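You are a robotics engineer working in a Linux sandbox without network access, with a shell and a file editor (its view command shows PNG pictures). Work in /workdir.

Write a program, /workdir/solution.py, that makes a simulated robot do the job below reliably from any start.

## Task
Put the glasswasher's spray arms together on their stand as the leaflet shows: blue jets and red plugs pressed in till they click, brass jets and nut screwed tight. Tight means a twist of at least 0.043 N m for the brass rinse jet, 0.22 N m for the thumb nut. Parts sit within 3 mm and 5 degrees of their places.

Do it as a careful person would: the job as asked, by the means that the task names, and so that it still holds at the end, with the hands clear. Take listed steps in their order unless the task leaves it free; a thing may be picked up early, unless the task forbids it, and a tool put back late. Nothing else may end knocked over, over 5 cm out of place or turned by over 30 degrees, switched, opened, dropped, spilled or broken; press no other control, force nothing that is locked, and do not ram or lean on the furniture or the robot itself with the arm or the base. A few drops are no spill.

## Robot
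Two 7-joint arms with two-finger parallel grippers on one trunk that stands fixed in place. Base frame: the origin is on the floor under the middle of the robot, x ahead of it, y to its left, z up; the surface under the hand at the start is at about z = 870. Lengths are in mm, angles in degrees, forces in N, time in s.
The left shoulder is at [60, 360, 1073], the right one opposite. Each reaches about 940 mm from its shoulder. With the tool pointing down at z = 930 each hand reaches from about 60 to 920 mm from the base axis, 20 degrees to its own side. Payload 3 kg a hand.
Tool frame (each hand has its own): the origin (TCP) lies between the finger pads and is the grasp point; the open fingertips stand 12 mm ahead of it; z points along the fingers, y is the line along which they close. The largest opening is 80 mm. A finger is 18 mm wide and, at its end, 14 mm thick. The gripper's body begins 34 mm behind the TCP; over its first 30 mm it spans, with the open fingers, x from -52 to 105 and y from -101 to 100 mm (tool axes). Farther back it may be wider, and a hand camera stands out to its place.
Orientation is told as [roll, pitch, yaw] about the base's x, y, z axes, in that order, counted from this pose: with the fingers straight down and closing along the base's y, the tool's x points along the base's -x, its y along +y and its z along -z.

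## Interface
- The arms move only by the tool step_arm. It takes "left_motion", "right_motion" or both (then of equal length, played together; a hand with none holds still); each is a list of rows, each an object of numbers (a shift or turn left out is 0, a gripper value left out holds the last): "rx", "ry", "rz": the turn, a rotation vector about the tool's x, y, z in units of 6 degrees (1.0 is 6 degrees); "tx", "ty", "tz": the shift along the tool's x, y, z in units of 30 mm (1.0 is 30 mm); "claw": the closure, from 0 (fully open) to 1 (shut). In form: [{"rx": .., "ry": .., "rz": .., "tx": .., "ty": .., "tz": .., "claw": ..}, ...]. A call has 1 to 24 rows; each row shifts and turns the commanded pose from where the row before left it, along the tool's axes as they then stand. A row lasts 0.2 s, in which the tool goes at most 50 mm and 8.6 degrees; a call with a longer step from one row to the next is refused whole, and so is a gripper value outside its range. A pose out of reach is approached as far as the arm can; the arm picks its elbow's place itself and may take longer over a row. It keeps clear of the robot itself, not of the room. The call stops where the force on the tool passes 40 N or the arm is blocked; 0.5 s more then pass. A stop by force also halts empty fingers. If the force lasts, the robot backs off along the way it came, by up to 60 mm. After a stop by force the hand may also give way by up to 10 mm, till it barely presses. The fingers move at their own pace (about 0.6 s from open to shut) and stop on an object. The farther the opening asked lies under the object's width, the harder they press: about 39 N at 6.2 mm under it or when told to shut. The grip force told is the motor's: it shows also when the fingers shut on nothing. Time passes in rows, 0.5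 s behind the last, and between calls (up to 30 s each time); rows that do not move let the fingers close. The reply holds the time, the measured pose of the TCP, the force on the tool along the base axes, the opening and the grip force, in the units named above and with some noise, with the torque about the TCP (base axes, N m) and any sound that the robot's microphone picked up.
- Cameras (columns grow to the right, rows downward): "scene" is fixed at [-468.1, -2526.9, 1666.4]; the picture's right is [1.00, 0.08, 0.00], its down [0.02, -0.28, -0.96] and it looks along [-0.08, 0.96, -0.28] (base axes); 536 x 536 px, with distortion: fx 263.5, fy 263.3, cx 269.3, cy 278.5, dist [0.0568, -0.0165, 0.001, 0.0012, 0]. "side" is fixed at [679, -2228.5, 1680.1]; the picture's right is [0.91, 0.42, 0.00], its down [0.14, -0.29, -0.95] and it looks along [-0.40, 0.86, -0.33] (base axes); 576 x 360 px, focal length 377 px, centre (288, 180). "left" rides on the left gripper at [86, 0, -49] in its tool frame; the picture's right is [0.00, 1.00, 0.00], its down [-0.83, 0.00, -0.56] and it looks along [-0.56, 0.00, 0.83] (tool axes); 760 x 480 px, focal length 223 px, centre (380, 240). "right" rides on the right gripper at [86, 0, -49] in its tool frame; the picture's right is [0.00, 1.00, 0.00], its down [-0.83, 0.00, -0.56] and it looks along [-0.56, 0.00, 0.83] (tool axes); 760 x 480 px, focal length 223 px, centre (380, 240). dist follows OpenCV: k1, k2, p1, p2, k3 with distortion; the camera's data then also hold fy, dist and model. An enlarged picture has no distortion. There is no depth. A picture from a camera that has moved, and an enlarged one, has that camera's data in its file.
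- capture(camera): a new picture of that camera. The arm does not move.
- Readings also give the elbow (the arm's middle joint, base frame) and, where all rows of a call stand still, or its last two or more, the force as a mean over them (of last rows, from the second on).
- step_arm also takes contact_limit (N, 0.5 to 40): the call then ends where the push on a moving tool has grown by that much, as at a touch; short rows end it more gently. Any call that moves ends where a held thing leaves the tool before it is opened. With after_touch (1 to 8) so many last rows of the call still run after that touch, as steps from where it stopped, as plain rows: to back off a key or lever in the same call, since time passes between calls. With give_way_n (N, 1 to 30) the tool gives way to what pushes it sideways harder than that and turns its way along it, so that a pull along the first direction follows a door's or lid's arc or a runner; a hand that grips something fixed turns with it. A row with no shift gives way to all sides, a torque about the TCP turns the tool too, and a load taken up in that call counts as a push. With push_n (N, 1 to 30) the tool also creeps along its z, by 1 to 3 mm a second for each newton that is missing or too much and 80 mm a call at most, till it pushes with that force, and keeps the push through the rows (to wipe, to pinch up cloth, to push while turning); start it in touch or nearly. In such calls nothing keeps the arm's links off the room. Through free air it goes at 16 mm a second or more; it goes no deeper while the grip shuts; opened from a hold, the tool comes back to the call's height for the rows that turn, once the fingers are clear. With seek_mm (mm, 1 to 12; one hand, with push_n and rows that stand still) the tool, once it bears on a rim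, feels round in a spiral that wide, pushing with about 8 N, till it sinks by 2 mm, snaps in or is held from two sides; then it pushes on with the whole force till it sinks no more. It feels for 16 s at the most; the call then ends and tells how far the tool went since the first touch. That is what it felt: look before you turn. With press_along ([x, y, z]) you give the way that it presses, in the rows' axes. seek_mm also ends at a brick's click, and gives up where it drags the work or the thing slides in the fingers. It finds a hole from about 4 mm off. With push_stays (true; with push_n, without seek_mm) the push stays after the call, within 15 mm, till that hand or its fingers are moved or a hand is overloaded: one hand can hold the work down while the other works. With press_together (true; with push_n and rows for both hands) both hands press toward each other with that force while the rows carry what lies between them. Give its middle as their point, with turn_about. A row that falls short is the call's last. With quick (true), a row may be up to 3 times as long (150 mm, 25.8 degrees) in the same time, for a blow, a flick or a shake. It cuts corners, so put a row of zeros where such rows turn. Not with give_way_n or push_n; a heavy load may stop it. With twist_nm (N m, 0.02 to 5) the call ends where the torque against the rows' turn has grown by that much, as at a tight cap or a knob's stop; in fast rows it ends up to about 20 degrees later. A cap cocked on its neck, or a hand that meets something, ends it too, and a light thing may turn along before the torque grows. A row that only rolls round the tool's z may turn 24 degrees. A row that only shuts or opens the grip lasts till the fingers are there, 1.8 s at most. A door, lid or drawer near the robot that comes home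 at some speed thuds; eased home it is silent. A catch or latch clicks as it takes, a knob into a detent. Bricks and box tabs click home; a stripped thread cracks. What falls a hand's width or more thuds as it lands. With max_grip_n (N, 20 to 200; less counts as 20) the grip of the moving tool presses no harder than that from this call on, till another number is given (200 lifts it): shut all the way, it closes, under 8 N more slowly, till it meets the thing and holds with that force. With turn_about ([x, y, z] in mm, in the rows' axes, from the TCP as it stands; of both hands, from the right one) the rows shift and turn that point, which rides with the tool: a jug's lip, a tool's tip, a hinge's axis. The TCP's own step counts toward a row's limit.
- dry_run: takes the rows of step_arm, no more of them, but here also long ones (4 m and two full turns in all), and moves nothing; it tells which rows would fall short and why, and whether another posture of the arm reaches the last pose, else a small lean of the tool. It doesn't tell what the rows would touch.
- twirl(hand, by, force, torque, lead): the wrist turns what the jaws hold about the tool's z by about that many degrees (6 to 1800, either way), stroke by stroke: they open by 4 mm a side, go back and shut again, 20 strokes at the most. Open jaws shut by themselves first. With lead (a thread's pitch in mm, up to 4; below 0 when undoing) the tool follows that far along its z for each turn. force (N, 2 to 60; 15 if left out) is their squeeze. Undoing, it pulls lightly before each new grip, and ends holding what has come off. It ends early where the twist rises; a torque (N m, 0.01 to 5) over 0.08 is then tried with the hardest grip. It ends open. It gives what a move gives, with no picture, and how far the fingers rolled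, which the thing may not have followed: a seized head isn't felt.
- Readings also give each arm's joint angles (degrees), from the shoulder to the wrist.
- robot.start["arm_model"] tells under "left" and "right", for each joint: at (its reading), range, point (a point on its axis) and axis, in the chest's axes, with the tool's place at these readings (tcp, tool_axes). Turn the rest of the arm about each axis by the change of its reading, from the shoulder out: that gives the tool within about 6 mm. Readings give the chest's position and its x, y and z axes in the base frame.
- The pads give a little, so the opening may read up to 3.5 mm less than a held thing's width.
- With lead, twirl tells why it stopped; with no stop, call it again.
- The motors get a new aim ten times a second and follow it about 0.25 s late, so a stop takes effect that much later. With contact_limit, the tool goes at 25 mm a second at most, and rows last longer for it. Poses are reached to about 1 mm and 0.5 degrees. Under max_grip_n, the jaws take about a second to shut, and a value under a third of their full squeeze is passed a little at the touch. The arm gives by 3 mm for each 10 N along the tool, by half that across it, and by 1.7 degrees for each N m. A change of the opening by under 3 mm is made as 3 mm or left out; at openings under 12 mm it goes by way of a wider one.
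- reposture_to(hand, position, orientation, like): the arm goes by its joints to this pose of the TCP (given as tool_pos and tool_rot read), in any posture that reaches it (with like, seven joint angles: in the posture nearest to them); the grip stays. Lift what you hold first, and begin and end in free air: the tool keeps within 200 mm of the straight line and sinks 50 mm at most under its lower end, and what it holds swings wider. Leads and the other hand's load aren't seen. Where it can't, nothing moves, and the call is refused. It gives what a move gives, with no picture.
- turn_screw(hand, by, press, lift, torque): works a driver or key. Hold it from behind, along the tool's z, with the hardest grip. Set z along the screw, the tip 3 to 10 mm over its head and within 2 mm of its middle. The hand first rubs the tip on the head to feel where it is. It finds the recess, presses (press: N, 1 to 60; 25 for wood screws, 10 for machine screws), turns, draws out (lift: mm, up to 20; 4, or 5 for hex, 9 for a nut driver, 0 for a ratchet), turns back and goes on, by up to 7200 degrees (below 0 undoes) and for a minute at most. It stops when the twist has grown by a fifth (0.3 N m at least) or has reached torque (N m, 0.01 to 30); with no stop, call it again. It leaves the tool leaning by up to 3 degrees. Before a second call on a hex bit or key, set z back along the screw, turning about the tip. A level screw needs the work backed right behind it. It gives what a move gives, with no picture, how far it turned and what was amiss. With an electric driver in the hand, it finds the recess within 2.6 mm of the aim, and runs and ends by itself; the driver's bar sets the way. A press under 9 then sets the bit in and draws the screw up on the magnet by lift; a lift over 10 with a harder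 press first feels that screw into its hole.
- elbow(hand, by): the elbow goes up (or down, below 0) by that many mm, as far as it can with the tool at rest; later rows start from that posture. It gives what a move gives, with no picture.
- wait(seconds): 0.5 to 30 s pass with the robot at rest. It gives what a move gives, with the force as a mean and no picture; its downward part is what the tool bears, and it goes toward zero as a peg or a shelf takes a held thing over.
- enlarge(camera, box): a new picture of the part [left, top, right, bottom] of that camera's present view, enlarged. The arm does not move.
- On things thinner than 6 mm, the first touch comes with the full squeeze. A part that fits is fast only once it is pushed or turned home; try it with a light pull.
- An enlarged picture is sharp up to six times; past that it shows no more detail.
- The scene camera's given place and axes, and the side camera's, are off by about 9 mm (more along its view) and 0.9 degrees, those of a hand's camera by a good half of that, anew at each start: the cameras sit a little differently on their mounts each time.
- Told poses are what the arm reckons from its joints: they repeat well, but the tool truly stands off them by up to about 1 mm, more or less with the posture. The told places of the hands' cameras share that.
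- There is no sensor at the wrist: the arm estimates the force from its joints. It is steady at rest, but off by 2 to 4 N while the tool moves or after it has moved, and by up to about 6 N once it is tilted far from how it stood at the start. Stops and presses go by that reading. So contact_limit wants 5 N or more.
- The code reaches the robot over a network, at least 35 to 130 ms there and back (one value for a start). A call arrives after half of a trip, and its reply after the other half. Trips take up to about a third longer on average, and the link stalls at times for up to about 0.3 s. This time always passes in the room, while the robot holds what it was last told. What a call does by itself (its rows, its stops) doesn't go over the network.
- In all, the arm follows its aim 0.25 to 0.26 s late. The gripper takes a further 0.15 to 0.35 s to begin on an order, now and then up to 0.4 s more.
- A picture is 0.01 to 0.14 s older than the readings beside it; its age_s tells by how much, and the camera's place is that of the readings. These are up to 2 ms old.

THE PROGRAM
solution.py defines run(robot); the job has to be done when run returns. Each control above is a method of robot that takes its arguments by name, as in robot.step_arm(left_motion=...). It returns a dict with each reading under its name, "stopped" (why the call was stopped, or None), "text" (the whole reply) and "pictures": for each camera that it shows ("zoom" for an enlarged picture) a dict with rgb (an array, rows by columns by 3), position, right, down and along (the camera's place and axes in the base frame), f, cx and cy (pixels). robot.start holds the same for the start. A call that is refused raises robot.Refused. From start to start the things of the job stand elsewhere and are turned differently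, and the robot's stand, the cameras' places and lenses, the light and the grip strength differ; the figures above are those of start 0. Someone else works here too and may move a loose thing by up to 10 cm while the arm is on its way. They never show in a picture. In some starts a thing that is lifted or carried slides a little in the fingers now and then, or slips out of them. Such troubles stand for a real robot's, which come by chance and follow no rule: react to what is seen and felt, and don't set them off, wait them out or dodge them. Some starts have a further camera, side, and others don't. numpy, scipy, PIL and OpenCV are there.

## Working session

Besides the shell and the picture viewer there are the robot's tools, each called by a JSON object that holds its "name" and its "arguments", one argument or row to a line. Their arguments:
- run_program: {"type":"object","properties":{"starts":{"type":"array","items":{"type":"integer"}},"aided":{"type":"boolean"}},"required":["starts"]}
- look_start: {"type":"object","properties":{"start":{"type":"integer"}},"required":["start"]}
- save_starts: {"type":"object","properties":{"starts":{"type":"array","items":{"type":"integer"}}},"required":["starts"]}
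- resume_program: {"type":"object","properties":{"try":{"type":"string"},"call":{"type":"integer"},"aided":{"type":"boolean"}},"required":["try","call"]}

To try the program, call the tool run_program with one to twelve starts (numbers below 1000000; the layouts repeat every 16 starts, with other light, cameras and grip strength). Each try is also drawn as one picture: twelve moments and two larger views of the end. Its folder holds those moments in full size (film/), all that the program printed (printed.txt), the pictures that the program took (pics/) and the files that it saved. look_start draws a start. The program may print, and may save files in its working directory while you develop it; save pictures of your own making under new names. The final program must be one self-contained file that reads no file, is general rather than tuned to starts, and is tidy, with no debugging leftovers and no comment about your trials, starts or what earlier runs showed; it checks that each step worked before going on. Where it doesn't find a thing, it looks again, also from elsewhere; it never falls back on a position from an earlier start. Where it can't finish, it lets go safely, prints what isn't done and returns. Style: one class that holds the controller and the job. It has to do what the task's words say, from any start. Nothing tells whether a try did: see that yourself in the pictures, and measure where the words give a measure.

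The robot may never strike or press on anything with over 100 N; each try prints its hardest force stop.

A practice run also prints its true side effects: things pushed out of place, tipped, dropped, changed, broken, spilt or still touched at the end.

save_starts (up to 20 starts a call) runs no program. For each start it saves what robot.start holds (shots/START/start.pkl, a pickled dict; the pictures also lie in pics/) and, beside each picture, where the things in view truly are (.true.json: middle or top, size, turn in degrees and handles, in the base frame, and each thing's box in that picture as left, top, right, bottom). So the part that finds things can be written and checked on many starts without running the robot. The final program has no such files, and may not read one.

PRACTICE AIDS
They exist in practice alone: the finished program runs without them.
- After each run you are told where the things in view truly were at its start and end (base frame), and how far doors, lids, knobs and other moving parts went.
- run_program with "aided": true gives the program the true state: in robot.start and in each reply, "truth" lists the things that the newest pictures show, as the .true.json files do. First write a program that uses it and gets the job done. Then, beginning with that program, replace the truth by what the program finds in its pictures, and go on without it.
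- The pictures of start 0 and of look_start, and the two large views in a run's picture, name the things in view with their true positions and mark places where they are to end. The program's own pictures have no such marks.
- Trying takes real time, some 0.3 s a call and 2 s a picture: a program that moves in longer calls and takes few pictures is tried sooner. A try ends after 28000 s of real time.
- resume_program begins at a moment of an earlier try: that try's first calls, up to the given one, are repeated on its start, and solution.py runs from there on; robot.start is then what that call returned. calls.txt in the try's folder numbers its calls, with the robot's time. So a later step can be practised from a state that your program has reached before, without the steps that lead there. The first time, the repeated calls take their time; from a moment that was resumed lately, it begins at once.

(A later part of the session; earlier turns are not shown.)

View /workdir/my/v.png

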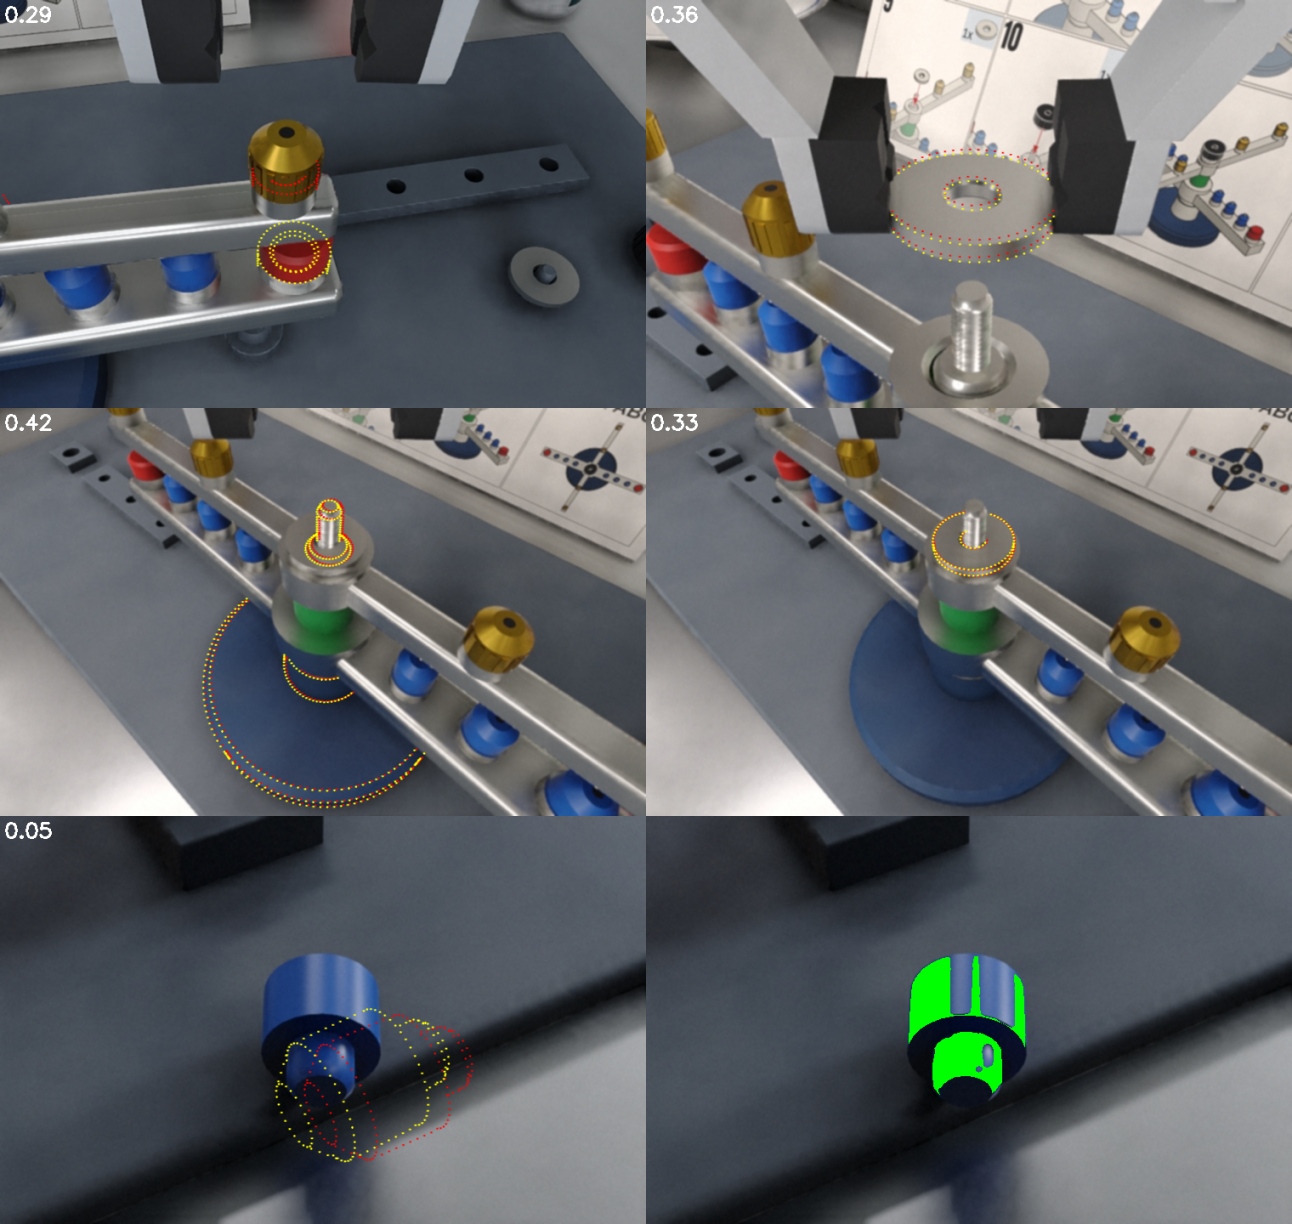

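```bash
cd /workdir; cat src/c_control.py src/d_look.py
```

```text
# ---------------------------------------------------------------- the job

VIEWPOINTS = (20, 215, 0), (-170, 200, 0), (20, 330, -90), (-30, 60, 50), (-20, 0, -90)
HOVER = 45
EYE_HEIGHT = 60
RELEASE = 8
DETOUR = 10
PATIENCE = 8
PAD_GIVE = 1.2
WORK_HEADING = 90
MAP_CORNER, MAP_SHAPE = np.array([0, -800]), (1600, 1250)
LINK_UNDERSIDE = np.array([(0, 0, -52)] + [(40 * np.cos(a), 40 * np.sin(a), -36) for a in np.arange(8) * np.pi / 4])


def height(relief, points):
    return sample(relief, points[..., :2] - MAP_CORNER)


def headroom(relief, points):
    return (points[..., 2] - height(relief, points)).min(-1)


def stamp_blocks(relief, blocks, origin):
    for x0, x1, y0, y1, top in blocks:
        (c0, r0), (c1, r1) = np.rint(np.maximum(origin[:2] + [[x0, y0], [x1, y1]] - MAP_CORNER, 0)).astype(int)
        relief[r0:r1 + 1, c0:c1 + 1] = np.maximum(relief[r0:r1 + 1, c0:c1 + 1], origin[2] + top)


def stamp_points(relief, points):
    column, row = np.clip(np.rint(points[:, :2] - MAP_CORNER), 0, np.array(MAP_SHAPE[::-1]) - 1).astype(int).T
    np.maximum.at(relief, (row, column), points[:, 2].astype(np.float32))


def spread_jaws(points, opening):
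    """The hand's points in the tool's axes at these openings."""
    return points[:, :3] + points[:, 3:] * [0, 0.5, 0] * np.asarray(opening)[..., None, None]


def motion_rows(frames):
    """The rows of step_arm that lead from each frame to the next."""
    steps = inv(frames[:-1]) @ frames[1:]
    values = np.c_[steps[:, :3, 3] / 30, Rotation.from_matrix(steps[:, :3, :3]).as_rotvec(degrees=True) / 6]
    return [dict(zip(('tx', 'ty', 'tz', 'rx', 'ry', 'rz'), row)) for row in values.tolist()]


def side_of(y):
    return 'left' if y > 0 else 'right'


def cheapest(plans):
    return min((plan for plan in plans if plan and plan.cost < np.inf), key=lambda plan: plan.cost, default=None)


def centre_of(part):
    solid = part.kind.lathes[0]
    return position(part) + part.frame[:3, 2] * (solid.top + solid.bottom) / 2


def purchase(part, poses):
    """How well the pads would cover a part's band from these poses: 0 to 1."""
    low, high = part.kind.band
    band = position(part) + span(low, high, (high - low) / 10)[:, None] * part.frame[:3, 2]
    x, _, z = np.moveaxis(carry(inv(tool_frame(poses)), band), -1, 0)
    inside = np.min([PAD_HALF_WIDTH - abs(x), z - PAD_TOP, PAD_TIP - z], 0)
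    return np.minimum(np.clip(inside / min(2.5, (high - low) / 4), 0, 1).mean(-1) * max((high - low) / 13, 1), 1)


def upright_pitch(held):
    """The pitch of the hand at which the part that it holds stands upright."""
    return np.degrees(np.arctan2(held.frame[0, 2], -held.frame[2, 2]))


def gripped(grip):
    """The part as a grip will hold it, centred and squared by the jaws."""
    part = changed(grip.part, frame=inv(tool_frame(grip.pose)) @ grip.part.frame)
    axis, centre = part.frame[:3, 2], centre_of(part)
    turn = np.degrees(np.cross(axis, unit(axis * ([0, 1, 0] if abs(axis[1]) > 0.7 else [1, 0, 1]))))
    flip = 180 * (part.kind.stances is EITHER_END_UP and axis[2] > 0)
    frame = rigid(*centre * [1, 0, 1], ry=flip) @ rigid(0, 0, 0, *turn) @ rigid(*-centre) @ part.frame
    return changed(part, model=part.kind, frame=frame, hand=grip.hand, width=grip.width, square=grip.square,
                   socket=None, misses=0)


class Job:
    """Controls the robot and does the job. A step that goes wrong raises RuntimeError."""

    def __init__(self, robot):
        self.robot = robot
        self.readings = dict(robot.start)
        self.yaws = {hand: robot.start[hand + '_tool_rot'][2] for hand in SIDES}
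        self.mounts = {hand: np.eye(4) for hand in SIDES}
        self.whites = {hand: np.median(robot.start['pictures'][hand]['rgb'], (0, 1)) * 0.6 for hand in SIDES}
        self.bench = self.stand = self.leaflet = self.map = None
        self.calibrated = self.finished = False
        self.parts = []  # on the bench or on the stand
        self.held = None  # the part in the jaws
        self.pending = None  # the part that is in its place, but not yet found to be home
        self.done = []  # the kinds of the parts that are home
        self.dead_ends = []  # poses at which something went wrong
        self.phantoms = []  # places at which a closer look showed no part

    # ------------------------------------------------------------ controls and readings

    def command(self, name, **arguments):
        try:
            reply = getattr(self.robot, name)(**arguments)
        except self.robot.Refused as refusal:
            raise RuntimeError(f'{name} was refused: {refusal}') from refusal
        self.readings.update(reply)
        return reply

    def tool(self, hand):
        roll, pitch, yaw = self.readings[hand + '_tool_rot']
        return tool_frame([*self.readings[hand + '_tool_pos'], pitch, yaw]) @ rigid(rx=-roll)

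    def pose(self, hand):
        _, pitch, yaw = self.readings[hand + '_tool_rot']
        return np.r_[self.readings[hand + '_tool_pos'], pitch, self.yaws[hand] + wrap(yaw - self.yaws[hand])]

    def opening(self, hand):
        return self.readings[hand + '_gripper_width']

    def joints(self, hand):
        return self.readings[hand + '_joint angles']

    def set_jaws(self, hand, opening):
        self.command('step_arm', **{hand + '_motion': [{'claw': float(np.clip(1 - opening / FULL_OPENING, 0, 1))}]})

    def glide(self, hand, *stops, step=40.0, **limits):
        """Move in straight lines through the stops. Gives the last reply, which may tell of a stop."""
        poses = [self.pose(hand)]
        for stop in stops:
            change = stop - poses[-1]
            count = int(max(norm(change[:3]) / step, norm(change[3:]) / 8)) + 1
            poses += list(np.linspace(poses[-1], stop, count + 1)[1:])
        last = norm((poses[-1] - poses[-2])[:3])
        if last > 8:
            poses.insert(-1, poses[-1] + (poses[-2] - poses[-1]) * 3 / last)
        rows = motion_rows(np.array([self.tool(hand), *tool_frame(poses[1:])]))
        for first in range(0, len(rows), 24):
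            reply = self.command('step_arm', **{hand + '_motion': rows[first:first + 24]}, **limits)
            yaws = np.array(poses[first:first + 25])[:, 4]
            self.yaws[hand] = yaws[abs(wrap(yaws - self.readings[hand + '_tool_rot'][2])).argmin()]
            if reply['stopped']:
                break
        return reply

    def move(self, hand, *stops, **options):
        """Glide, and make sure that the hand got there."""
        stopped = self.glide(hand, *stops, **options)['stopped']
        if stopped or norm(self.pose(hand) - stops[-1]) > 4:
            self.dead_ends.append(stops[-1])
            raise RuntimeError(f'the {hand} hand did not get through: {stopped or "out of reach"}')

    # ------------------------------------------------------------ the height map

    def furniture(self):
        """The heights of what loose parts may rest on."""
        relief = np.full(MAP_SHAPE, self.bench[2] + TABLE_TOP, np.float32)
        stamp_blocks(relief, BOARD, self.stand)
        stamp_points(relief, STAND.surface + self.stand)
        return relief

    def chart(self, target=None):
        """Draw up the heights of everything but the part to be gripped, with margins of three widths."""
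        relief = self.furniture()
        ground = cv2.erode(relief, np.ones((3, 3)))
        stamp_blocks(relief, PINS, self.stand)
        stamp_blocks(relief, KEEP_OUT, self.bench)
        low, high = self.leaflet.model.blocks[0]
        stamp_points(relief, carry(self.leaflet.frame, grid([0], span(low[1], high[1], 0.7),
                                                            span(0, high[2], 1.3)).T))
        for part in self.parts:
            points = part.model.surface
            if part is target:
                points = points[norm(points[:, :2], axis=1) > part.kind.radius + 0.5]
            stamp_points(relief, carry(part.frame, points))
        close, near, wide = (cv2.dilate(relief, np.ones((size, size))) for size in (3, 11, 29))
        self.map = Record(ground=ground, close=close, near=near, wide=wide)

    def finger_room(self, poses, opening):
        return headroom(self.map.close, carry(tool_frame(poses), spread_jaws(FINGERS, opening))) - 0.7

    def hand_room(self, poses, opening):
        return headroom(self.map.near, carry(tool_frame(poses), spread_jaws(HAND, opening))) - 3

    def arm_room(self, hand, poses):
        """The room to the arm's limits; below zero also where the wrist or forearm would touch."""
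        room, centres = posture(hand, poses)
        points = (centres[..., None, :] + LINK_UNDERSIDE).reshape(*room.shape, -1, 3)
        return np.minimum(room, 5 * (headroom(self.map.wide, points) - 3))

    def in_view(self, poses, target, hover):
        """Tell whether the camera, that much over these poses, has a free line to the target."""
        cameras = (tool_frame(poses) @ CAMERA_MOUNT)[:, :3, 3] + [0, 0, hover]
        line = target + unit(cameras - target)[:, None] * span(24, 100, 4)[:, None]
        return headroom(self.map.close, line) > 0

    def shortfall(self, poses, *openings):
        """How much higher these poses must be for the hand to touch nothing at any of the openings."""
        rooms = [self.finger_room(poses, opening) for opening in openings]
        return -np.min([*rooms, self.hand_room(poses, openings[-1])], 0)

    def rate(self, hand, poses, hover):
        """The poses with their yaw wound to suit this arm, and what speaks against each.

        That is little room for the arm, there or that much higher, reaching across, or an earlier failure.
        """
        side = SIDES[hand]
        easy = heading(poses[:, :2] - [60, 360 * side]) - 45 * side
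        poses = np.c_[poses[:, :4], easy + wrap(poses[:, 4] - easy)]
        room = np.minimum(self.arm_room(hand, poses), self.arm_room(hand, raised(poses, hover)))
        cost = (0.25 * np.maximum(30 - room, 0) + 0.01 * np.maximum(-side * poses[:, 1], 0)
                + 0.01 * abs(poses[:, 4] - easy - 30 * side) + 0.03 * abs(poses[:, 3]))
        for pose in self.dead_ends:
            cost += 15 * (norm((poses - pose) * [1, 1, 0, 2, 1], axis=1) < 25)
        return poses, np.where(room > 0, cost, np.inf)

    # ------------------------------------------------------------ paths

    def path(self, hand, stops):
        """Poses that take the wrist straight from stop to stop and over all obstacles, or None."""
        poses = [stops[0]]
        for ends in map(np.array, zip(stops, stops[1:])):
            change, axes = ends[1] - ends[0], tool_frame(ends)[:, :3, 2]
            count = 4 * (int(max(norm(change[:2]) / 36, norm(change[3:]) / 7.5)) + 1) + 1
            leg = np.linspace(*ends, count)
            leg[:, :2] += 207 * (tool_frame(leg)[:, :3, 2] - np.linspace(*axes, count))[:, :2]
            poses += list(leg[1:])
        poses = np.array(poses)
        points = [spread_jaws(np.vstack([FINGERS[::3], HAND]), self.opening(hand))]
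        if self.held and self.held.hand == hand:
            points.append(carry(self.held.frame, thin(self.held.model.surface, 600)))
        links = (posture(hand, poses)[1][:, :, None] + LINK_UNDERSIDE).reshape(len(poses), -1, 3)
        needed = poses[:, 2] - np.minimum(headroom(self.map.wide, carry(tool_frame(poses), np.vstack(points))) - 14,
                                          headroom(self.map.wide, links) - 3)
        needed[[0, -1]] = np.maximum(needed[[0, -1]], poses[[0, -1], 2])
        levels = np.array([needed[max(i - 3, 0):i + 4].max() for i in range(0, len(poses), 4)])
        for _ in range(300):
            levels[1:-1] = np.maximum(levels[1:-1], (levels[:-2] + levels[2:]) / 2)
        poses = np.c_[poses[::4, :2], levels, poses[::4, 3:]]
        if levels.max() > self.bench[2] + 380 or self.arm_room(hand, poses).min() < min(
                self.arm_room(hand, stops[0]), 0) - 8:
            return None
        return np.array([poses[0], *poses, poses[-1], stops[-1]])

    def find_path(self, hand, goal):
        """The direct path or a detour nearer the shoulder, whichever the arm can follow."""
        def drawn_in(pose):
            inward = unit([60, 360 * SIDES[hand]] - pose[:2])
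            return pose + np.r_[90 * inward, 0, 0, 0]

        start = self.pose(hand)
        upright = (drawn_in(start) + drawn_in(goal)) / 2 * [1, 1, 1, 0, 1]
        for detour in ([], [upright], [drawn_in(start)], [drawn_in(goal)], [drawn_in(start), drawn_in(goal)],
                       [drawn_in(start), upright, drawn_in(goal)]):
            path = self.path(hand, [start, *detour, goal])
            if path is not None:
                rows = motion_rows(np.array([self.tool(hand), *tool_frame(thin(path[1:], 24))]))
                if not any('fall short' in key for key in self.command('dry_run', **{hand + '_motion': rows})):
                    return path
        return None

    def rest_pose(self, hand):
        return np.array([380, 430 * SIDES[hand], self.bench[2] + 290, 0, 0])

    def travel(self, hand, goal):
        """Take a hand to a pose over the bench, with the other one out of the way."""
        for other in SIDES:
            if other != hand:
                self.rest(other)
        path = self.find_path(hand, goal)
        if path is None and abs(self.joints(hand)[2]) + abs(self.joints(hand)[4]) > 90:
            self.unwind(hand)
            path = self.find_path(hand, goal)
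        if path is None:
            self.dead_ends.append(goal)
            raise RuntimeError(f'no free path for the {hand} hand')
        self.move(hand, *path)
        if abs(self.joints(hand)[2]) > 40:
            self.command('elbow', hand=hand, by=200)

    def rest(self, hand):
        """Park a hand beside the work, with its arm in a plain posture."""
        goal = self.rest_pose(hand)
        if norm(self.pose(hand) - goal) > 10:
            path = self.find_path(hand, goal)
            if path is None or self.glide(hand, *path)['stopped'] or abs(self.joints(hand)[2]) > 50:
                self.unwind(hand)

    def unwind(self, hand):
        """Rise clear of the work and go by the joints to the rest pose, in the posture of the start."""
        goal = self.rest_pose(hand)
        self.glide(hand, raised(self.pose(hand), max(goal[2] - 40 - self.pose(hand)[2], 0)))
        self.command('reposture_to', hand=hand, position=goal[:3].tolist(), orientation=[0, 0, 0],
                     like=list(self.robot.start[hand + '_joint angles']))
        self.yaws[hand] = 0

    # ------------------------------------------------------------ taking pictures

    def view(self, hand, picture):
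        """A picture made ready for fitting, with the frames of the room and the tool in its camera's axes."""
        rgb, told = picture['rgb'].astype(np.float32), np.eye(4)
        told[:3] = np.transpose([picture[key] for key in ('right', 'down', 'along', 'position')])
        hsv = cv2.cvtColor(cv2.GaussianBlur(rgb + 1, (0, 0), 1) / np.float32(self.whites[hand]), cv2.COLOR_RGB2HSV)
        hsv[..., 0] = (hsv[..., 0] + 30) % 360
        return Record(hand=hand, told=told, room=inv(told @ self.mounts[hand]),
                      tool=inv(CAMERA_MOUNT @ self.mounts[hand]), opening=self.opening(hand),
                      focal=picture['f'], centre=np.array([picture['cx'], picture['cy']]) - 0.5,
                      soft=cv2.GaussianBlur(16 * np.sqrt(rgb), (0, 0), 0.8), hsv=hsv, fields={}, masks={})

    def photograph(self, hand, *regions):
        """An enlarged view that just takes in the regions, each a centre and its reach along x, y and z."""
        corners = np.vstack([centre + grid(*[(-1, 1)] * 3).T * reach for centre, reach in regions])
        whole = self.robot.start['pictures'][hand]
        size = np.array(whole['rgb'].shape[1::-1])
        lens = Record(focal=whole['f'], centre=np.array([whole['cx'], whole['cy']]))
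        pixels = np.clip(project(lens, carry(inv(self.tool(hand) @ CAMERA_MOUNT @ self.mounts[hand]), corners)), 0, size)
        half = np.clip((np.ptp(pixels, axis=0) / size).max(), 1 / 6, 1) * size / 2
        centre = np.clip((pixels.min(0) + pixels.max(0)) / 2, half, size - half)
        box = np.rint(np.r_[centre - half, centre + half]).astype(int).tolist()
        return self.view(hand, self.command('enlarge', camera=hand, box=box)['pictures']['zoom'])

    def scenery(self, view, *left_out):
        """What may hide things in a view, as bodies in the camera's axes."""
        things = [part for part in self.parts if not any(part is other for other in left_out)]
        if self.stand is not None and not any(other is STAND for other in left_out):
            things.append(body(STAND, rigid(*self.stand)))
        bodies = [body(jaws(view.opening)[0], view.tool)] + [body(t.model, view.room @ t.frame) for t in things]
        if self.held and self.held.hand == view.hand and not any(other is self.held for other in left_out):
            bodies.append(body(self.held.model, view.tool @ self.held.frame))
        return bodies

    # ------------------------------------------------------------ finding the stand and calibrating

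    def sight_stand(self, view):
        return sighting(view, STAND, lambda at: view.room @ rigid(*at), self.scenery(view, STAND))

    def spot_stand(self, view, level):
        """Seek the stand's blue foot anywhere in a view. Gives the quality of the match and the place."""
        seen = self.sight_stand(view)
        places = grid(span(350, 950, 5), span(-500, 500, 5), [level])
        foot = circles([(55, 17), (40, 17)], 25)[:, :3]
        share = sample(colour_mask(view, STAND), project(view, carry(seen.place(places), foot))).mean(1)
        guess = places[:, share >= share.max() - 0.05].mean(1)
        guess = best_of(seen, guess, guess[:, None] + grid(around(24, 2), around(24, 2), [0]), 3)
        place = fit([seen], guess, (5, 5, 0.05))
        return share.max() * quality(seen, place), place

    def find_stand(self):
        """Find the stand roughly, in the pictures of the start or else from other directions."""
        level = 870 - TABLE_TOP
        views = [self.view(hand, self.robot.start['pictures'][hand]) for hand in SIDES]
        for turn in (25, -50, 0):
            score, place = max((self.spot_stand(view, level) for view in views), key=lambda found: found[0])
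            if score > 0.15:
                self.bench, self.stand = place, place
                self.leaflet = self.leaflet_at(185, 0, -330, 420)
                return
            for hand in SIDES:
                self.move(hand, self.pose(hand) + [-40, 0, 20, 0, turn * SIDES[hand]])
            views = [self.view(hand, self.command('capture', camera=hand)['pictures'][hand]) for hand in SIDES]
        raise RuntimeError('the stand is not to be seen')

    def calibrate(self):
        """Find how the cameras sit on the hands, from the finger pads and two views each of the stand."""
        pads, stands, sheets = [], [], []
        for hand, side in SIDES.items():
            self.set_jaws(hand, FULL_OPENING)
            for stop in ([-40, 70 * side, 195, -28, -35 * side], [-40, 200 * side, 250, 0, 10 * side]):
                self.travel(hand, np.r_[self.stand, 0, 0] + stop)
                stands.append(self.photograph(hand, (self.stand + [0, 0, 10], (72, 72, 12)),
                                              (self.stand + [0, 0, 125], (12, 12, 12))))
                if stop[3]:
                    sheets.append(self.photograph(hand, (self.stand + [270, 0, 70], (30, 330, 70))))
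            pads.append(self.photograph(hand, (self.pose(hand)[:3], (15, 62, 15))))
        self.solve_mounts(pads, stands)
        for view in sheets:
            view.room = inv(view.told @ self.mounts[view.hand])
        self.measure_leaflet(sheets)

    def solve_mounts(self, pads, stands):
        """Fit both mounts, the stand's place and a small error in each told pose to the views."""
        mount = {'left': slice(0, 6), 'right': slice(6, 12)}
        guess = np.r_[np.zeros(12), self.stand, np.zeros(3 * len(stands))]
        spread = np.r_[[4, 4, 4, 0.6, 0.6, 0.6] * 2, 20, 20, 0.5, [0.4] * 3 * len(stands)]

        def pad_sighting(view):
            return sighting(view, jaws(FULL_OPENING)[1],
                            lambda v: inv(CAMERA_MOUNT @ rigid(*v[mount[view.hand]])), [])

        def stand_sighting(view, error):
            return sighting(view, STAND, lambda v: inv(view.told @ rigid(*v[mount[view.hand]]))
                            @ rigid(*(v[12:15] + v[error:error + 3])), self.scenery(view, STAND))

        def search(seen, values, first, offsets, tolerance):
            trials = np.tile(values[:, None], offsets.shape[1])
            trials[first:first + 3] += offsets
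            return best_of(seen, values, trials, tolerance)

        values, sightings = guess, []
        for view in pads:
            sightings.append(pad_sighting(view))
            values = search(sightings[-1], values, mount[view.hand].start, grid(*[around(12, 1)] * 3), 0.7)
        for error, view in zip(range(15, len(guess), 3), stands):
            sightings.append(stand_sighting(view, error))
            values = search(sightings[-1], values, error, grid(around(18, 1.5), around(18, 1.5), around(8, 2)), 1.5)
        values = fit(sightings, guess, spread, values, windows=(7, 7, 5, 3.5, 2.5))
        if min(quality(seen, values) for seen in sightings) < 0.25:
            raise RuntimeError('the cameras could not be calibrated')
        self.mounts = {hand: rigid(*values[mount[hand]]) for hand in SIDES}
        self.bench = self.stand = values[12:15]

    def leaflet_at(self, foot, turn, right, left):
        frame = rigid(*self.bench) @ rigid(foot, 0, TABLE_TOP, rz=turn) @ rigid(ry=LEAFLET_LEAN)
        length = LEAFLET_HEIGHT / np.cos(np.radians(LEAFLET_LEAN))
        return body(model(blocks=[((0, right, 0), (3, left, length))]), frame)

    def measure_leaflet(self, views):
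        """Find the leaning plane on which two views show the same print, and the sheet's right edge."""
        greys = [view.soft.mean(2) for view in views]

        def prints(foot, turn, across, up):
            points = carry(self.leaflet_at(foot, turn, 0, 0).frame, grid([0], across, up).T)
            return [sample(grey, project(view, carry(view.room, points))).reshape(len(across), -1)
                    for view, grey in zip(views, greys)]

        def match(foot, turn):
            a, b = (patch - cv2.blur(patch, (5, 5)) for patch in prints(foot, turn, across, span(12, 125, 3)))
            return (2 * a * b).sum(1) / (a * a + b * b + 10).sum(1)

        across = span(-330, 330, 3)
        foot, turn = max(grid(span(170, 290, 2), around(4, 1)).T, key=lambda trial: match(*trial).mean())
        gain = np.r_[0, np.cumsum(match(foot, turn) - 0.25)]
        right, left = np.unravel_index(np.triu(gain - gain[:, None]).argmax(), (len(gain),) * 2)
        if left - right > 80:
            border = across[right] + span(-12, 40, 0.5)
            brightness = prints(foot, turn, border, span(12, 40, 1))[-1].mean(1)
            self.leaflet = self.leaflet_at(foot - 2, turn, border[(brightness[6:] - brightness[:-6]).argmax()] + 1, 420)
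        self.chart()
```

```bash
cd /workdir; cat src/e_survey.py src/f_plan.py
```

```text
    # ------------------------------------------------------------ finding the loose parts

    def on_bench(self, points):
        """Tell which points lie on the part of the bench that is free to work on."""
        return (abs(points - self.bench - [-45, -20, 0]) < [295, 460, 60]).all(-1)

    def likely_places(self, view, kind, others):
        """Points over the bench at which a view may show a part of this kind."""
        pixels = grid(np.arange(0, view.hsv.shape[1], 4), np.arange(0, view.hsv.shape[0], 4)).T
        points = back_project(view, pixels, self.bench[2] + max(np.mean(kind.band), 8))
        inside = self.on_bench(points)
        if not inside.any():
            return []
        pixels, points = pixels[inside], points[inside]
        scale = scale_at(view, rigid(*np.median(points, 0)))
        if kind.vivid:
            mask = colour_mask(view, kind).astype(np.float32)
            inner, outer = (cv2.GaussianBlur(mask, (0, 0), size * kind.radius * scale) for size in (0.5, 1.2))
            scores = 2 * sample(inner - outer, pixels)
        else:
            frames = view.room @ rigid(*(points - [0, 0, np.mean(kind.band)]).T)
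            scores = agreement(view, crown(kind, 40, slice(1)), frames, 1.5 * scale) - 0.15
        places = []
        for _ in range(kind.count + 4):
            point = points[scores.argmax()]
            if scores.max() > 0.3 and in_sight(view, carry(view.room, point[None]), others)[0]:
                places.append(point)
            scores[norm(points - point, axis=1) < 1.4 * kind.radius] = 0
        return places

    def drop(self, view, points):
        """The shortest shift along the line of sight that rests the points on the furniture."""
        steps = around(45, 0.25)
        shifts = steps[:, None] * unit(points.mean(0) - inv(view.room)[:3, 3])
        gaps = headroom(self.map.ground, points + shifts[:, None])
        lands = (gaps[:-1] >= 0) & (gaps[1:] < 0)
        return shifts[np.argmin(abs(steps[:-1]) + 100 * (gaps[:-1] > 1) + 1000 * ~lands)] * lands.any()

    def plausibility(self, part):
        """How likely a part is to rest like this where it is."""
        ground = height(self.map.ground, middle(part) + (part.kind.radius + 4) * grid(*[(-1, 0, 1)] * 2, [0]).T)
        if askew(part):
            return 0.85 if np.ptp(ground) > 3 else 0.65
        if part.kind.stem and tilt(part.frame) < 45:
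            return 1.2 if ground[4] > self.bench[2] + 5 else 0.6
        return 0.8 if tilt(part.frame) > 135 else 1

    def locate(self, view, kind, point, others, reach):
        """The stance and place in which a part of this kind, with its middle near the point, fits a view best."""
        found = []
        for stances in kind.stances:
            for guess in first_guesses(view, kind, stances, point, reach):
                lean = 15 if askew(guess) else 0.05
                nudges = grid(around(2.5, 0.5), around(2.5, 0.5), [0], around(lean, 7), around(lean, 7), [0])
                part = refit(view, view.room, guess, others, (3, 3, 4, lean, lean, 15), nudges, 0.5)
                part.score = likeness(view, part, others) * self.plausibility(part)
                found.append(part)
        return self.settle(view, max(found, key=lambda part: part.score))

    def settle(self, view, part):
        """Shift a part along the line of sight till it hangs in a holder by its head, or else rests on the bench."""
        for shape in (head_of(part.kind), part.kind)[int(tilt(part.frame) > 5):]:
            points = carry(part.frame, thin(shape.surface, 1500))
            if not askew(part):
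                points = np.array([[*middle(part)[:2], points[:, 2].min()]])
            frame = rigid(*self.drop(view, points)) @ part.frame
            if abs(frame[2, 3] - self.bench[2] - HOLDER_TOP) < 1.5:
                break
        return changed(part, model=shape, frame=frame)

    def spot_parts(self, view):
        """All that looks like a loose part in a view."""
        others = self.scenery(view, *self.loose()) + [body(self.leaflet.model, view.room @ self.leaflet.frame)]
        found = []
        for kind in LEAFLET_ORDER:
            for point in self.likely_places(view, kind, others) if self.to_find(kind) else []:
                point = point + self.drop(view, point[None] - [0, 0, max(np.mean(kind.band), 7 * kind.vivid)])
                part = self.locate(view, kind, point, others, 0.65 * kind.radius if kind.vivid else 3)
                part.score *= 0.7 ** sum(norm(middle(part) - place) < 10 for place in self.phantoms)
                found.append(part)
        return [part for part in found if self.on_bench(middle(part))]

    def loose(self, kind=None):
        return [part for part in self.parts if not part.fitted and (kind is None or part.kind is kind)]

    def mounted(self, kind):
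        return next(part for part in self.parts if part.fitted and part.kind is kind)

    def to_find(self, kind):
        """How many parts of this kind should lie loose on the bench."""
        return kind.count - self.done.count(kind) - sum(bool(part) and part.kind is kind
                                                        for part in (self.held, self.pending))

    def replace(self, old, *new):
        self.parts = [part for part in self.parts if part is not old] + list(new)
        self.chart()

    def keep_best(self, found):
        """Of the finds, keep the best ones that there are parts for and that do not overlap."""
        def clash(a, b):
            return any(norm((middle(b) + b.frame[:3, 0] * solid.at[0] - middle(a)) * [1, 1, 0.5])
                       < 0.75 * (a.kind.radius + solid.radius) for solid in b.model.lathes)

        self.parts = [part for part in self.parts if part.fitted]
        for part in sorted(found, key=lambda part: -part.score / part.kind.least - (part.kind in ARMS)):
            if (part.score > part.kind.least and len(self.loose(part.kind)) < self.to_find(part.kind)
                    and not any(clash(part, other) or clash(other, part) for other in self.parts)):
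                self.parts.append(part)
        self.chart()

    def scan(self, hand):
        """Take stock of the bench under a hand. What was known of it ranks under what it shows now."""
        under = rigid(*(self.tool(hand) @ CAMERA_MOUNT)[:2, 3], self.bench[2] + 8, rz=self.pose(hand)[4])
        found = []
        for centre in carry(under, grid((30, 240), (-120, 120), [0]).T):
            view = self.photograph(hand, (centre, (125, 125, 0)))
            others = self.scenery(view, *self.loose())
            for part in self.loose():
                if in_sight(view, carry(view.room, middle(part)[None]), others)[0]:
                    part.score = min(part.score, 1.2 * part.kind.least)
            found += self.spot_parts(view)
        self.keep_best(self.loose() + found)

    def survey(self, kinds, hands=tuple(SIDES)):
        """Scan the bench, from one viewpoint after another, till all parts of these kinds are found."""
        for x, y, yaw in VIEWPOINTS:
            for hand in hands:
                goal = np.r_[self.bench + [x, y * SIDES[hand], 262], 0, yaw * SIDES[hand]]
                if self.arm_room(hand, goal) > 0:
                    self.travel(hand, goal)
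                    self.scan(hand)
                if all(len(self.loose(kind)) == self.to_find(kind) for kind in kinds):
                    return

    # ------------------------------------------------------------ planning grips and where to let go

    def grips(self, part, hands):
        """The ways to take hold of a part. The square ones hold it by its round face."""
        axis, solid = part.frame[:3, 2], part.kind.lathes[0]
        ahead = heading(axis if abs(axis[2]) < 0.995 else part.frame[:3, 0])
        yaw, pitch, along, gap = grid(ahead + np.arange(0, 360, 10), span(-25, 55, 5), around(10.5, 1.5), (5, 2.2))
        skew = np.arcsin(np.minimum(abs(rigid(rz=yaw)[:, :3, 1] @ axis), 1))
        square = skew < np.radians(11)
        keep = np.isin(along, (-3, 0, 3)) | square & (abs(axis[2]) < 0.8)
        yaw, pitch, along, gap, skew, square = (values[keep] for values in (yaw, pitch, along, gap, skew, square))
        r, z = abs(solid.profile - [0, (solid.top + solid.bottom) / 2]).T
        opening = 2 * (np.outer(np.cos(skew), r) + np.outer(np.sin(skew), z)).max(1) + 2 * gap
        width = np.where(skew > np.pi / 4, solid.top - solid.bottom, 2 * solid.radius)
        poses = np.c_[centre_of(part) + along[:, None] * rigid(rz=yaw)[:, :3, 0], pitch, yaw]

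        self.chart(part)
        poses[:, 2] += np.maximum(self.shortfall(poses, width, opening), -10)
        lifts = np.array([0, 1, 2.5, 5, 8, 12])
        hold = np.array([purchase(part, raised(poses, lift)) for lift in lifts])
        margin = headroom(self.map.near, carry(tool_frame(poses), spread_jaws(FINGERS, opening))) + lifts[:, None]
        costs = np.where(hold > 0.38, 12 * (1 - hold) ** 2, np.inf) + 0.5 * np.clip(2.5 - margin, 0, 4)
        poses[:, 2] += lifts[costs.argmin(0)]
        cost = (costs.min(0) + np.interp(np.degrees(skew), (0, 10, 45, 90), (0, 3.5, 9, 2.5)) + 1.5 * (gap < 5)
                + 0.1 * abs(along) + np.where(self.in_view(poses, middle(part), HOVER), 0, np.inf))
        index, found = np.flatnonzero(cost < np.inf), []
        for hand in hands if len(index) else ():
            found += [Record(part=part, hand=hand, pose=pose, width=width[i], opening=opening[i], square=square[i],
                             cost=cost[i] + drawback)
                      for i, pose, drawback in zip(index, *self.rate(hand, poses[index], HOVER)) if drawback < np.inf]
        return found

    def seat(self, kind, socket):
        """The frame of a part that is home, on the spindle or in the socket that far along its arm."""
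        return (self.mounted(kind.arm).frame if socket else rigid(*self.stand)) @ rigid(socket, 0, kind.seat)

    def free_sockets(self, kind):
        """The innermost free socket on each side of this kind's arm, or else 0 for the spindle."""
        if kind.arm not in self.done:
            return [0]
        filled = self.mounted(kind.arm).filled
        halves = [[side * radius for radius in kind.radii if side * radius not in filled] for side in (1, -1)]
        return [half[0] for half in halves if half]

    def lowered(self, held, points, pitch, yaws):
        """The poses that put a held part's origin on the points, raised where the hand needs it, and by how much."""
        poses = np.c_[np.broadcast_to(points, (len(yaws), 3)), np.full(len(yaws), pitch), yaws]
        poses[:, :3] -= rotate(tool_frame(poses), position(held)[None])[:, 0]
        lack = np.maximum(self.shortfall(poses, held.width, held.width + RELEASE), 0)
        poses[:, 2] += lack
        return poses, lack

    def placing(self, held, leeway=0):
        """The best way to set a held part upright on its seat, or None."""
        kind, pitch, slack, found = held.kind, upright_pitch(held), held.kind.slack + leeway, []
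        stance = tool_frame([0, 0, 0, pitch, 0])
        overhang = carry(stance, position(held)[None])[0, 2] - carry(stance, FINGERS[:, :3])[:, 2].min()
        if abs(pitch) > 60 or not held.square or overhang > kind.proud + slack:
            return None
        turns = np.arange(0, 360, 10)
        yaws = turns + WORK_HEADING - heading((stance @ held.frame)[:3, 0])
        for socket in self.free_sockets(kind):
            poses, lack = self.lowered(held, self.seat(kind, socket)[:3, 3] + [0, 0, kind.proud - 1], pitch, yaws)
            poses, cost = self.rate(held.hand, poses, HOVER)
            cost += np.where(lack < slack + 1, 3 * lack / (slack + 1), np.inf) + 0.25 * max(-40 - pitch, 0)
            if kind.arm:
                cost += 0.02 * abs(socket) + 0.3 * np.maximum(12 - self.hand_room(poses, held.width), 0)
            elif kind in ARMS:
                cost += 0.4 * abs(wrap(turns, 180))
            found.append(Record(pose=poses[cost.argmin()], lack=lack[cost.argmin()], socket=socket, cost=cost.min()))
        return cheapest(found)

    def staging(self, held):
        """The best way to put a held part down on the free table, ready for a better grip, or None."""
        upright, by_ends = upright_pitch(held), abs(held.frame[1, 2]) > 0.7
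        lying = int(by_ends or held.kind.stem > 0 or not -28 < upright < 58)
        level = 0 if by_ends else wrap(upright + 72, 180) + 18 if lying else upright
        pitch = np.clip(level, -20, 55) if lying else level
        table, surface = self.bench[2] + TABLE_TOP, thin(held.kind.surface, 200)
        stance, settled = (tool_frame([0, 0, 0, angle, 0]) @ held.frame for angle in (pitch, level))
        x, y, yaws = grid((-165, -220, -275), around(280, 70), np.arange(0, 360, 15))
        points = np.c_[self.bench[0] + x, self.bench[1] + y, np.full(len(x), table - rotate(stance, surface)[:, 2].min())]
        needed = np.vstack([rotate(stance, surface), circles([(25, 0), (50, 0)], 20)[:, :3]])
        free = height(self.map.wide, points[:, None] + rotate(rigid(rz=yaws), needed)).max(1) < table + 1
        poses, lack = self.lowered(held, points, pitch, yaws)
        poses, cost = self.rate(held.hand, poses, HOVER)
        cost += np.where(free & (lack < 12), np.maximum(lack - 3, 0), np.inf) + 0.2 * abs(pitch - level) - 0.01 * x
        regrips = np.c_[points[:, :2], np.full((len(x), 2), (table + 16, 45 * lying)),
                        yaws + heading(settled[:3, 2 * lying])]
        takers = {side_of(self.seat(held.kind, socket)[1, 3] - self.stand[1] * bool(socket))
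                  for socket in self.free_sockets(held.kind)}
        cost += np.min([self.rate(hand, regrips, HOVER)[1] for hand in takers], 0)
        cost += 10 * (self.hand_room(regrips, held.width) < 0)
        best = cost.argmin()
        frame = rigid(rz=yaws[best]) @ settled
        frame[:3, 3] = *points[best, :2], table - rotate(frame, surface)[:, 2].min()
        return cheapest([Record(pose=poses[best], frame=frame, cost=cost[best])])

    def choose_grip(self, parts, onwards, hands=tuple(SIDES), near=None):
        """The best grip on one of the parts, counting in what is to follow it: a placing or a staging."""
        grips = [grip for part in parts for grip in self.grips(part, hands)]
        if near is not None:
            grips = [changed(grip, cost=grip.cost + 0.15 * norm((grip.pose - near)[3:])) for grip in grips]
        self.chart()
        best = None
        for onward in onwards:
            known = {}
            for grip in sorted(grips, key=lambda grip: grip.cost):
                cost = grip.cost + (DETOUR * (1 + grip.part.stagings) if onward == self.staging else 0)
                if best and cost + 3 > best.cost or onward == self.placing and not grip.square:
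                    continue
                held = gripped(grip)
                key = grip.hand, *np.rint(np.r_[position(held) / 1.5, 8 * held.frame[:3, 2 * (held.kind not in ARMS)]])
                if key not in known:
                    known[key] = onward(held)
                if known[key]:
                    best = cheapest([best, changed(grip, cost=cost + known[key].cost, onwards=onwards, onward=onward, then=known[key])])
        return best

    def station(self, part):
        """The best hand, and its pose with the fingers straight down, for work on a part in its place."""
        poses = np.array([[*position(part) + [0, 0, PAD_TIP + part.kind.band[1]], 0, yaw] for yaw in range(0, 360, 10)])
        lack = np.maximum(-self.hand_room(raised(poses, -10), 2 * part.kind.radius), 0)
        plans = []
        for hand in SIDES:
            wound, cost = self.rate(hand, poses, HOVER)
            cost += 0.5 * lack + 8 * ~self.in_view(wound, middle(part), HOVER) + 3 * (hand != part.hand)
            plans.append(Record(hand=hand, pose=wound[cost.argmin()], cost=cost.min()))
        return cheapest(plans)

    def swing(self, kind, turn):
        """The best hand and arc for turning a mounted arm, with the fingers astride its bar, or None."""
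        if kind not in self.done:
            return None
        arm, plans, parts = self.mounted(kind), [], self.parts
        self.replace(arm)
        level, width = kind.seat + kind.blocks[0, 1, 2] + 2.5, 2 * kind.blocks[0, 1, 1]
        for angle in {turn, turn - 180 * np.sign(turn) * (abs(turn) > 60)}:
            turns = np.linspace(0, angle, int(abs(angle) / 4) + 2)
            for end, flip in grid((0, 180), (0, 180)).T:
                ways = rigid(rz=heading(arm.frame[:3, 0]) + end + turns)[:, :3, 0]
                poses = np.c_[self.stand + [0, 0, level] + kind.lever * ways, 0 * turns, heading(ways) + flip]
                for hand in SIDES if self.shortfall(poses, width, width + 10).max() < 0 else ():
                    wound, cost = self.rate(hand, poses, 0)
                    plans.append(Record(arm=arm, hand=hand, arc=wound, width=width, cost=cost.max() + 0.02 * abs(angle)
                                        + np.where(np.ptp(wound[:, 4]) > 180, np.inf, 0)))
        self.parts = parts
        self.chart()
        return cheapest(plans)

    def hindrance(self, part, turn):
        """What the best grip on a loose part will cost when its time comes, with the arms about at this heading."""
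        earlier, parts = LEAFLET_ORDER[:LEAFLET_ORDER.index(part.kind)], self.parts
        self.parts = [other for other in parts if other.kind not in earlier] + [
            Record(model=kind, frame=rigid(*self.stand + [0, 0, kind.seat + 14], rz=turn + drift))
            for kind in ARMS if kind in earlier for drift in (-4, 4)]
        cost = min((grip.cost for grip in self.grips(part, SIDES)), default=np.inf)
        self.parts = parts
        self.chart()
        return cost

    def in_the_way(self):
        """The small parts that are hard to grip with the arms on the stand, at their heading for the work."""
        return [part for part in self.loose() if part.kind not in (RING, *ARMS)
                and middle(part)[0] > self.stand[0] - 120 and self.hindrance(part, WORK_HEADING) > 10]
```

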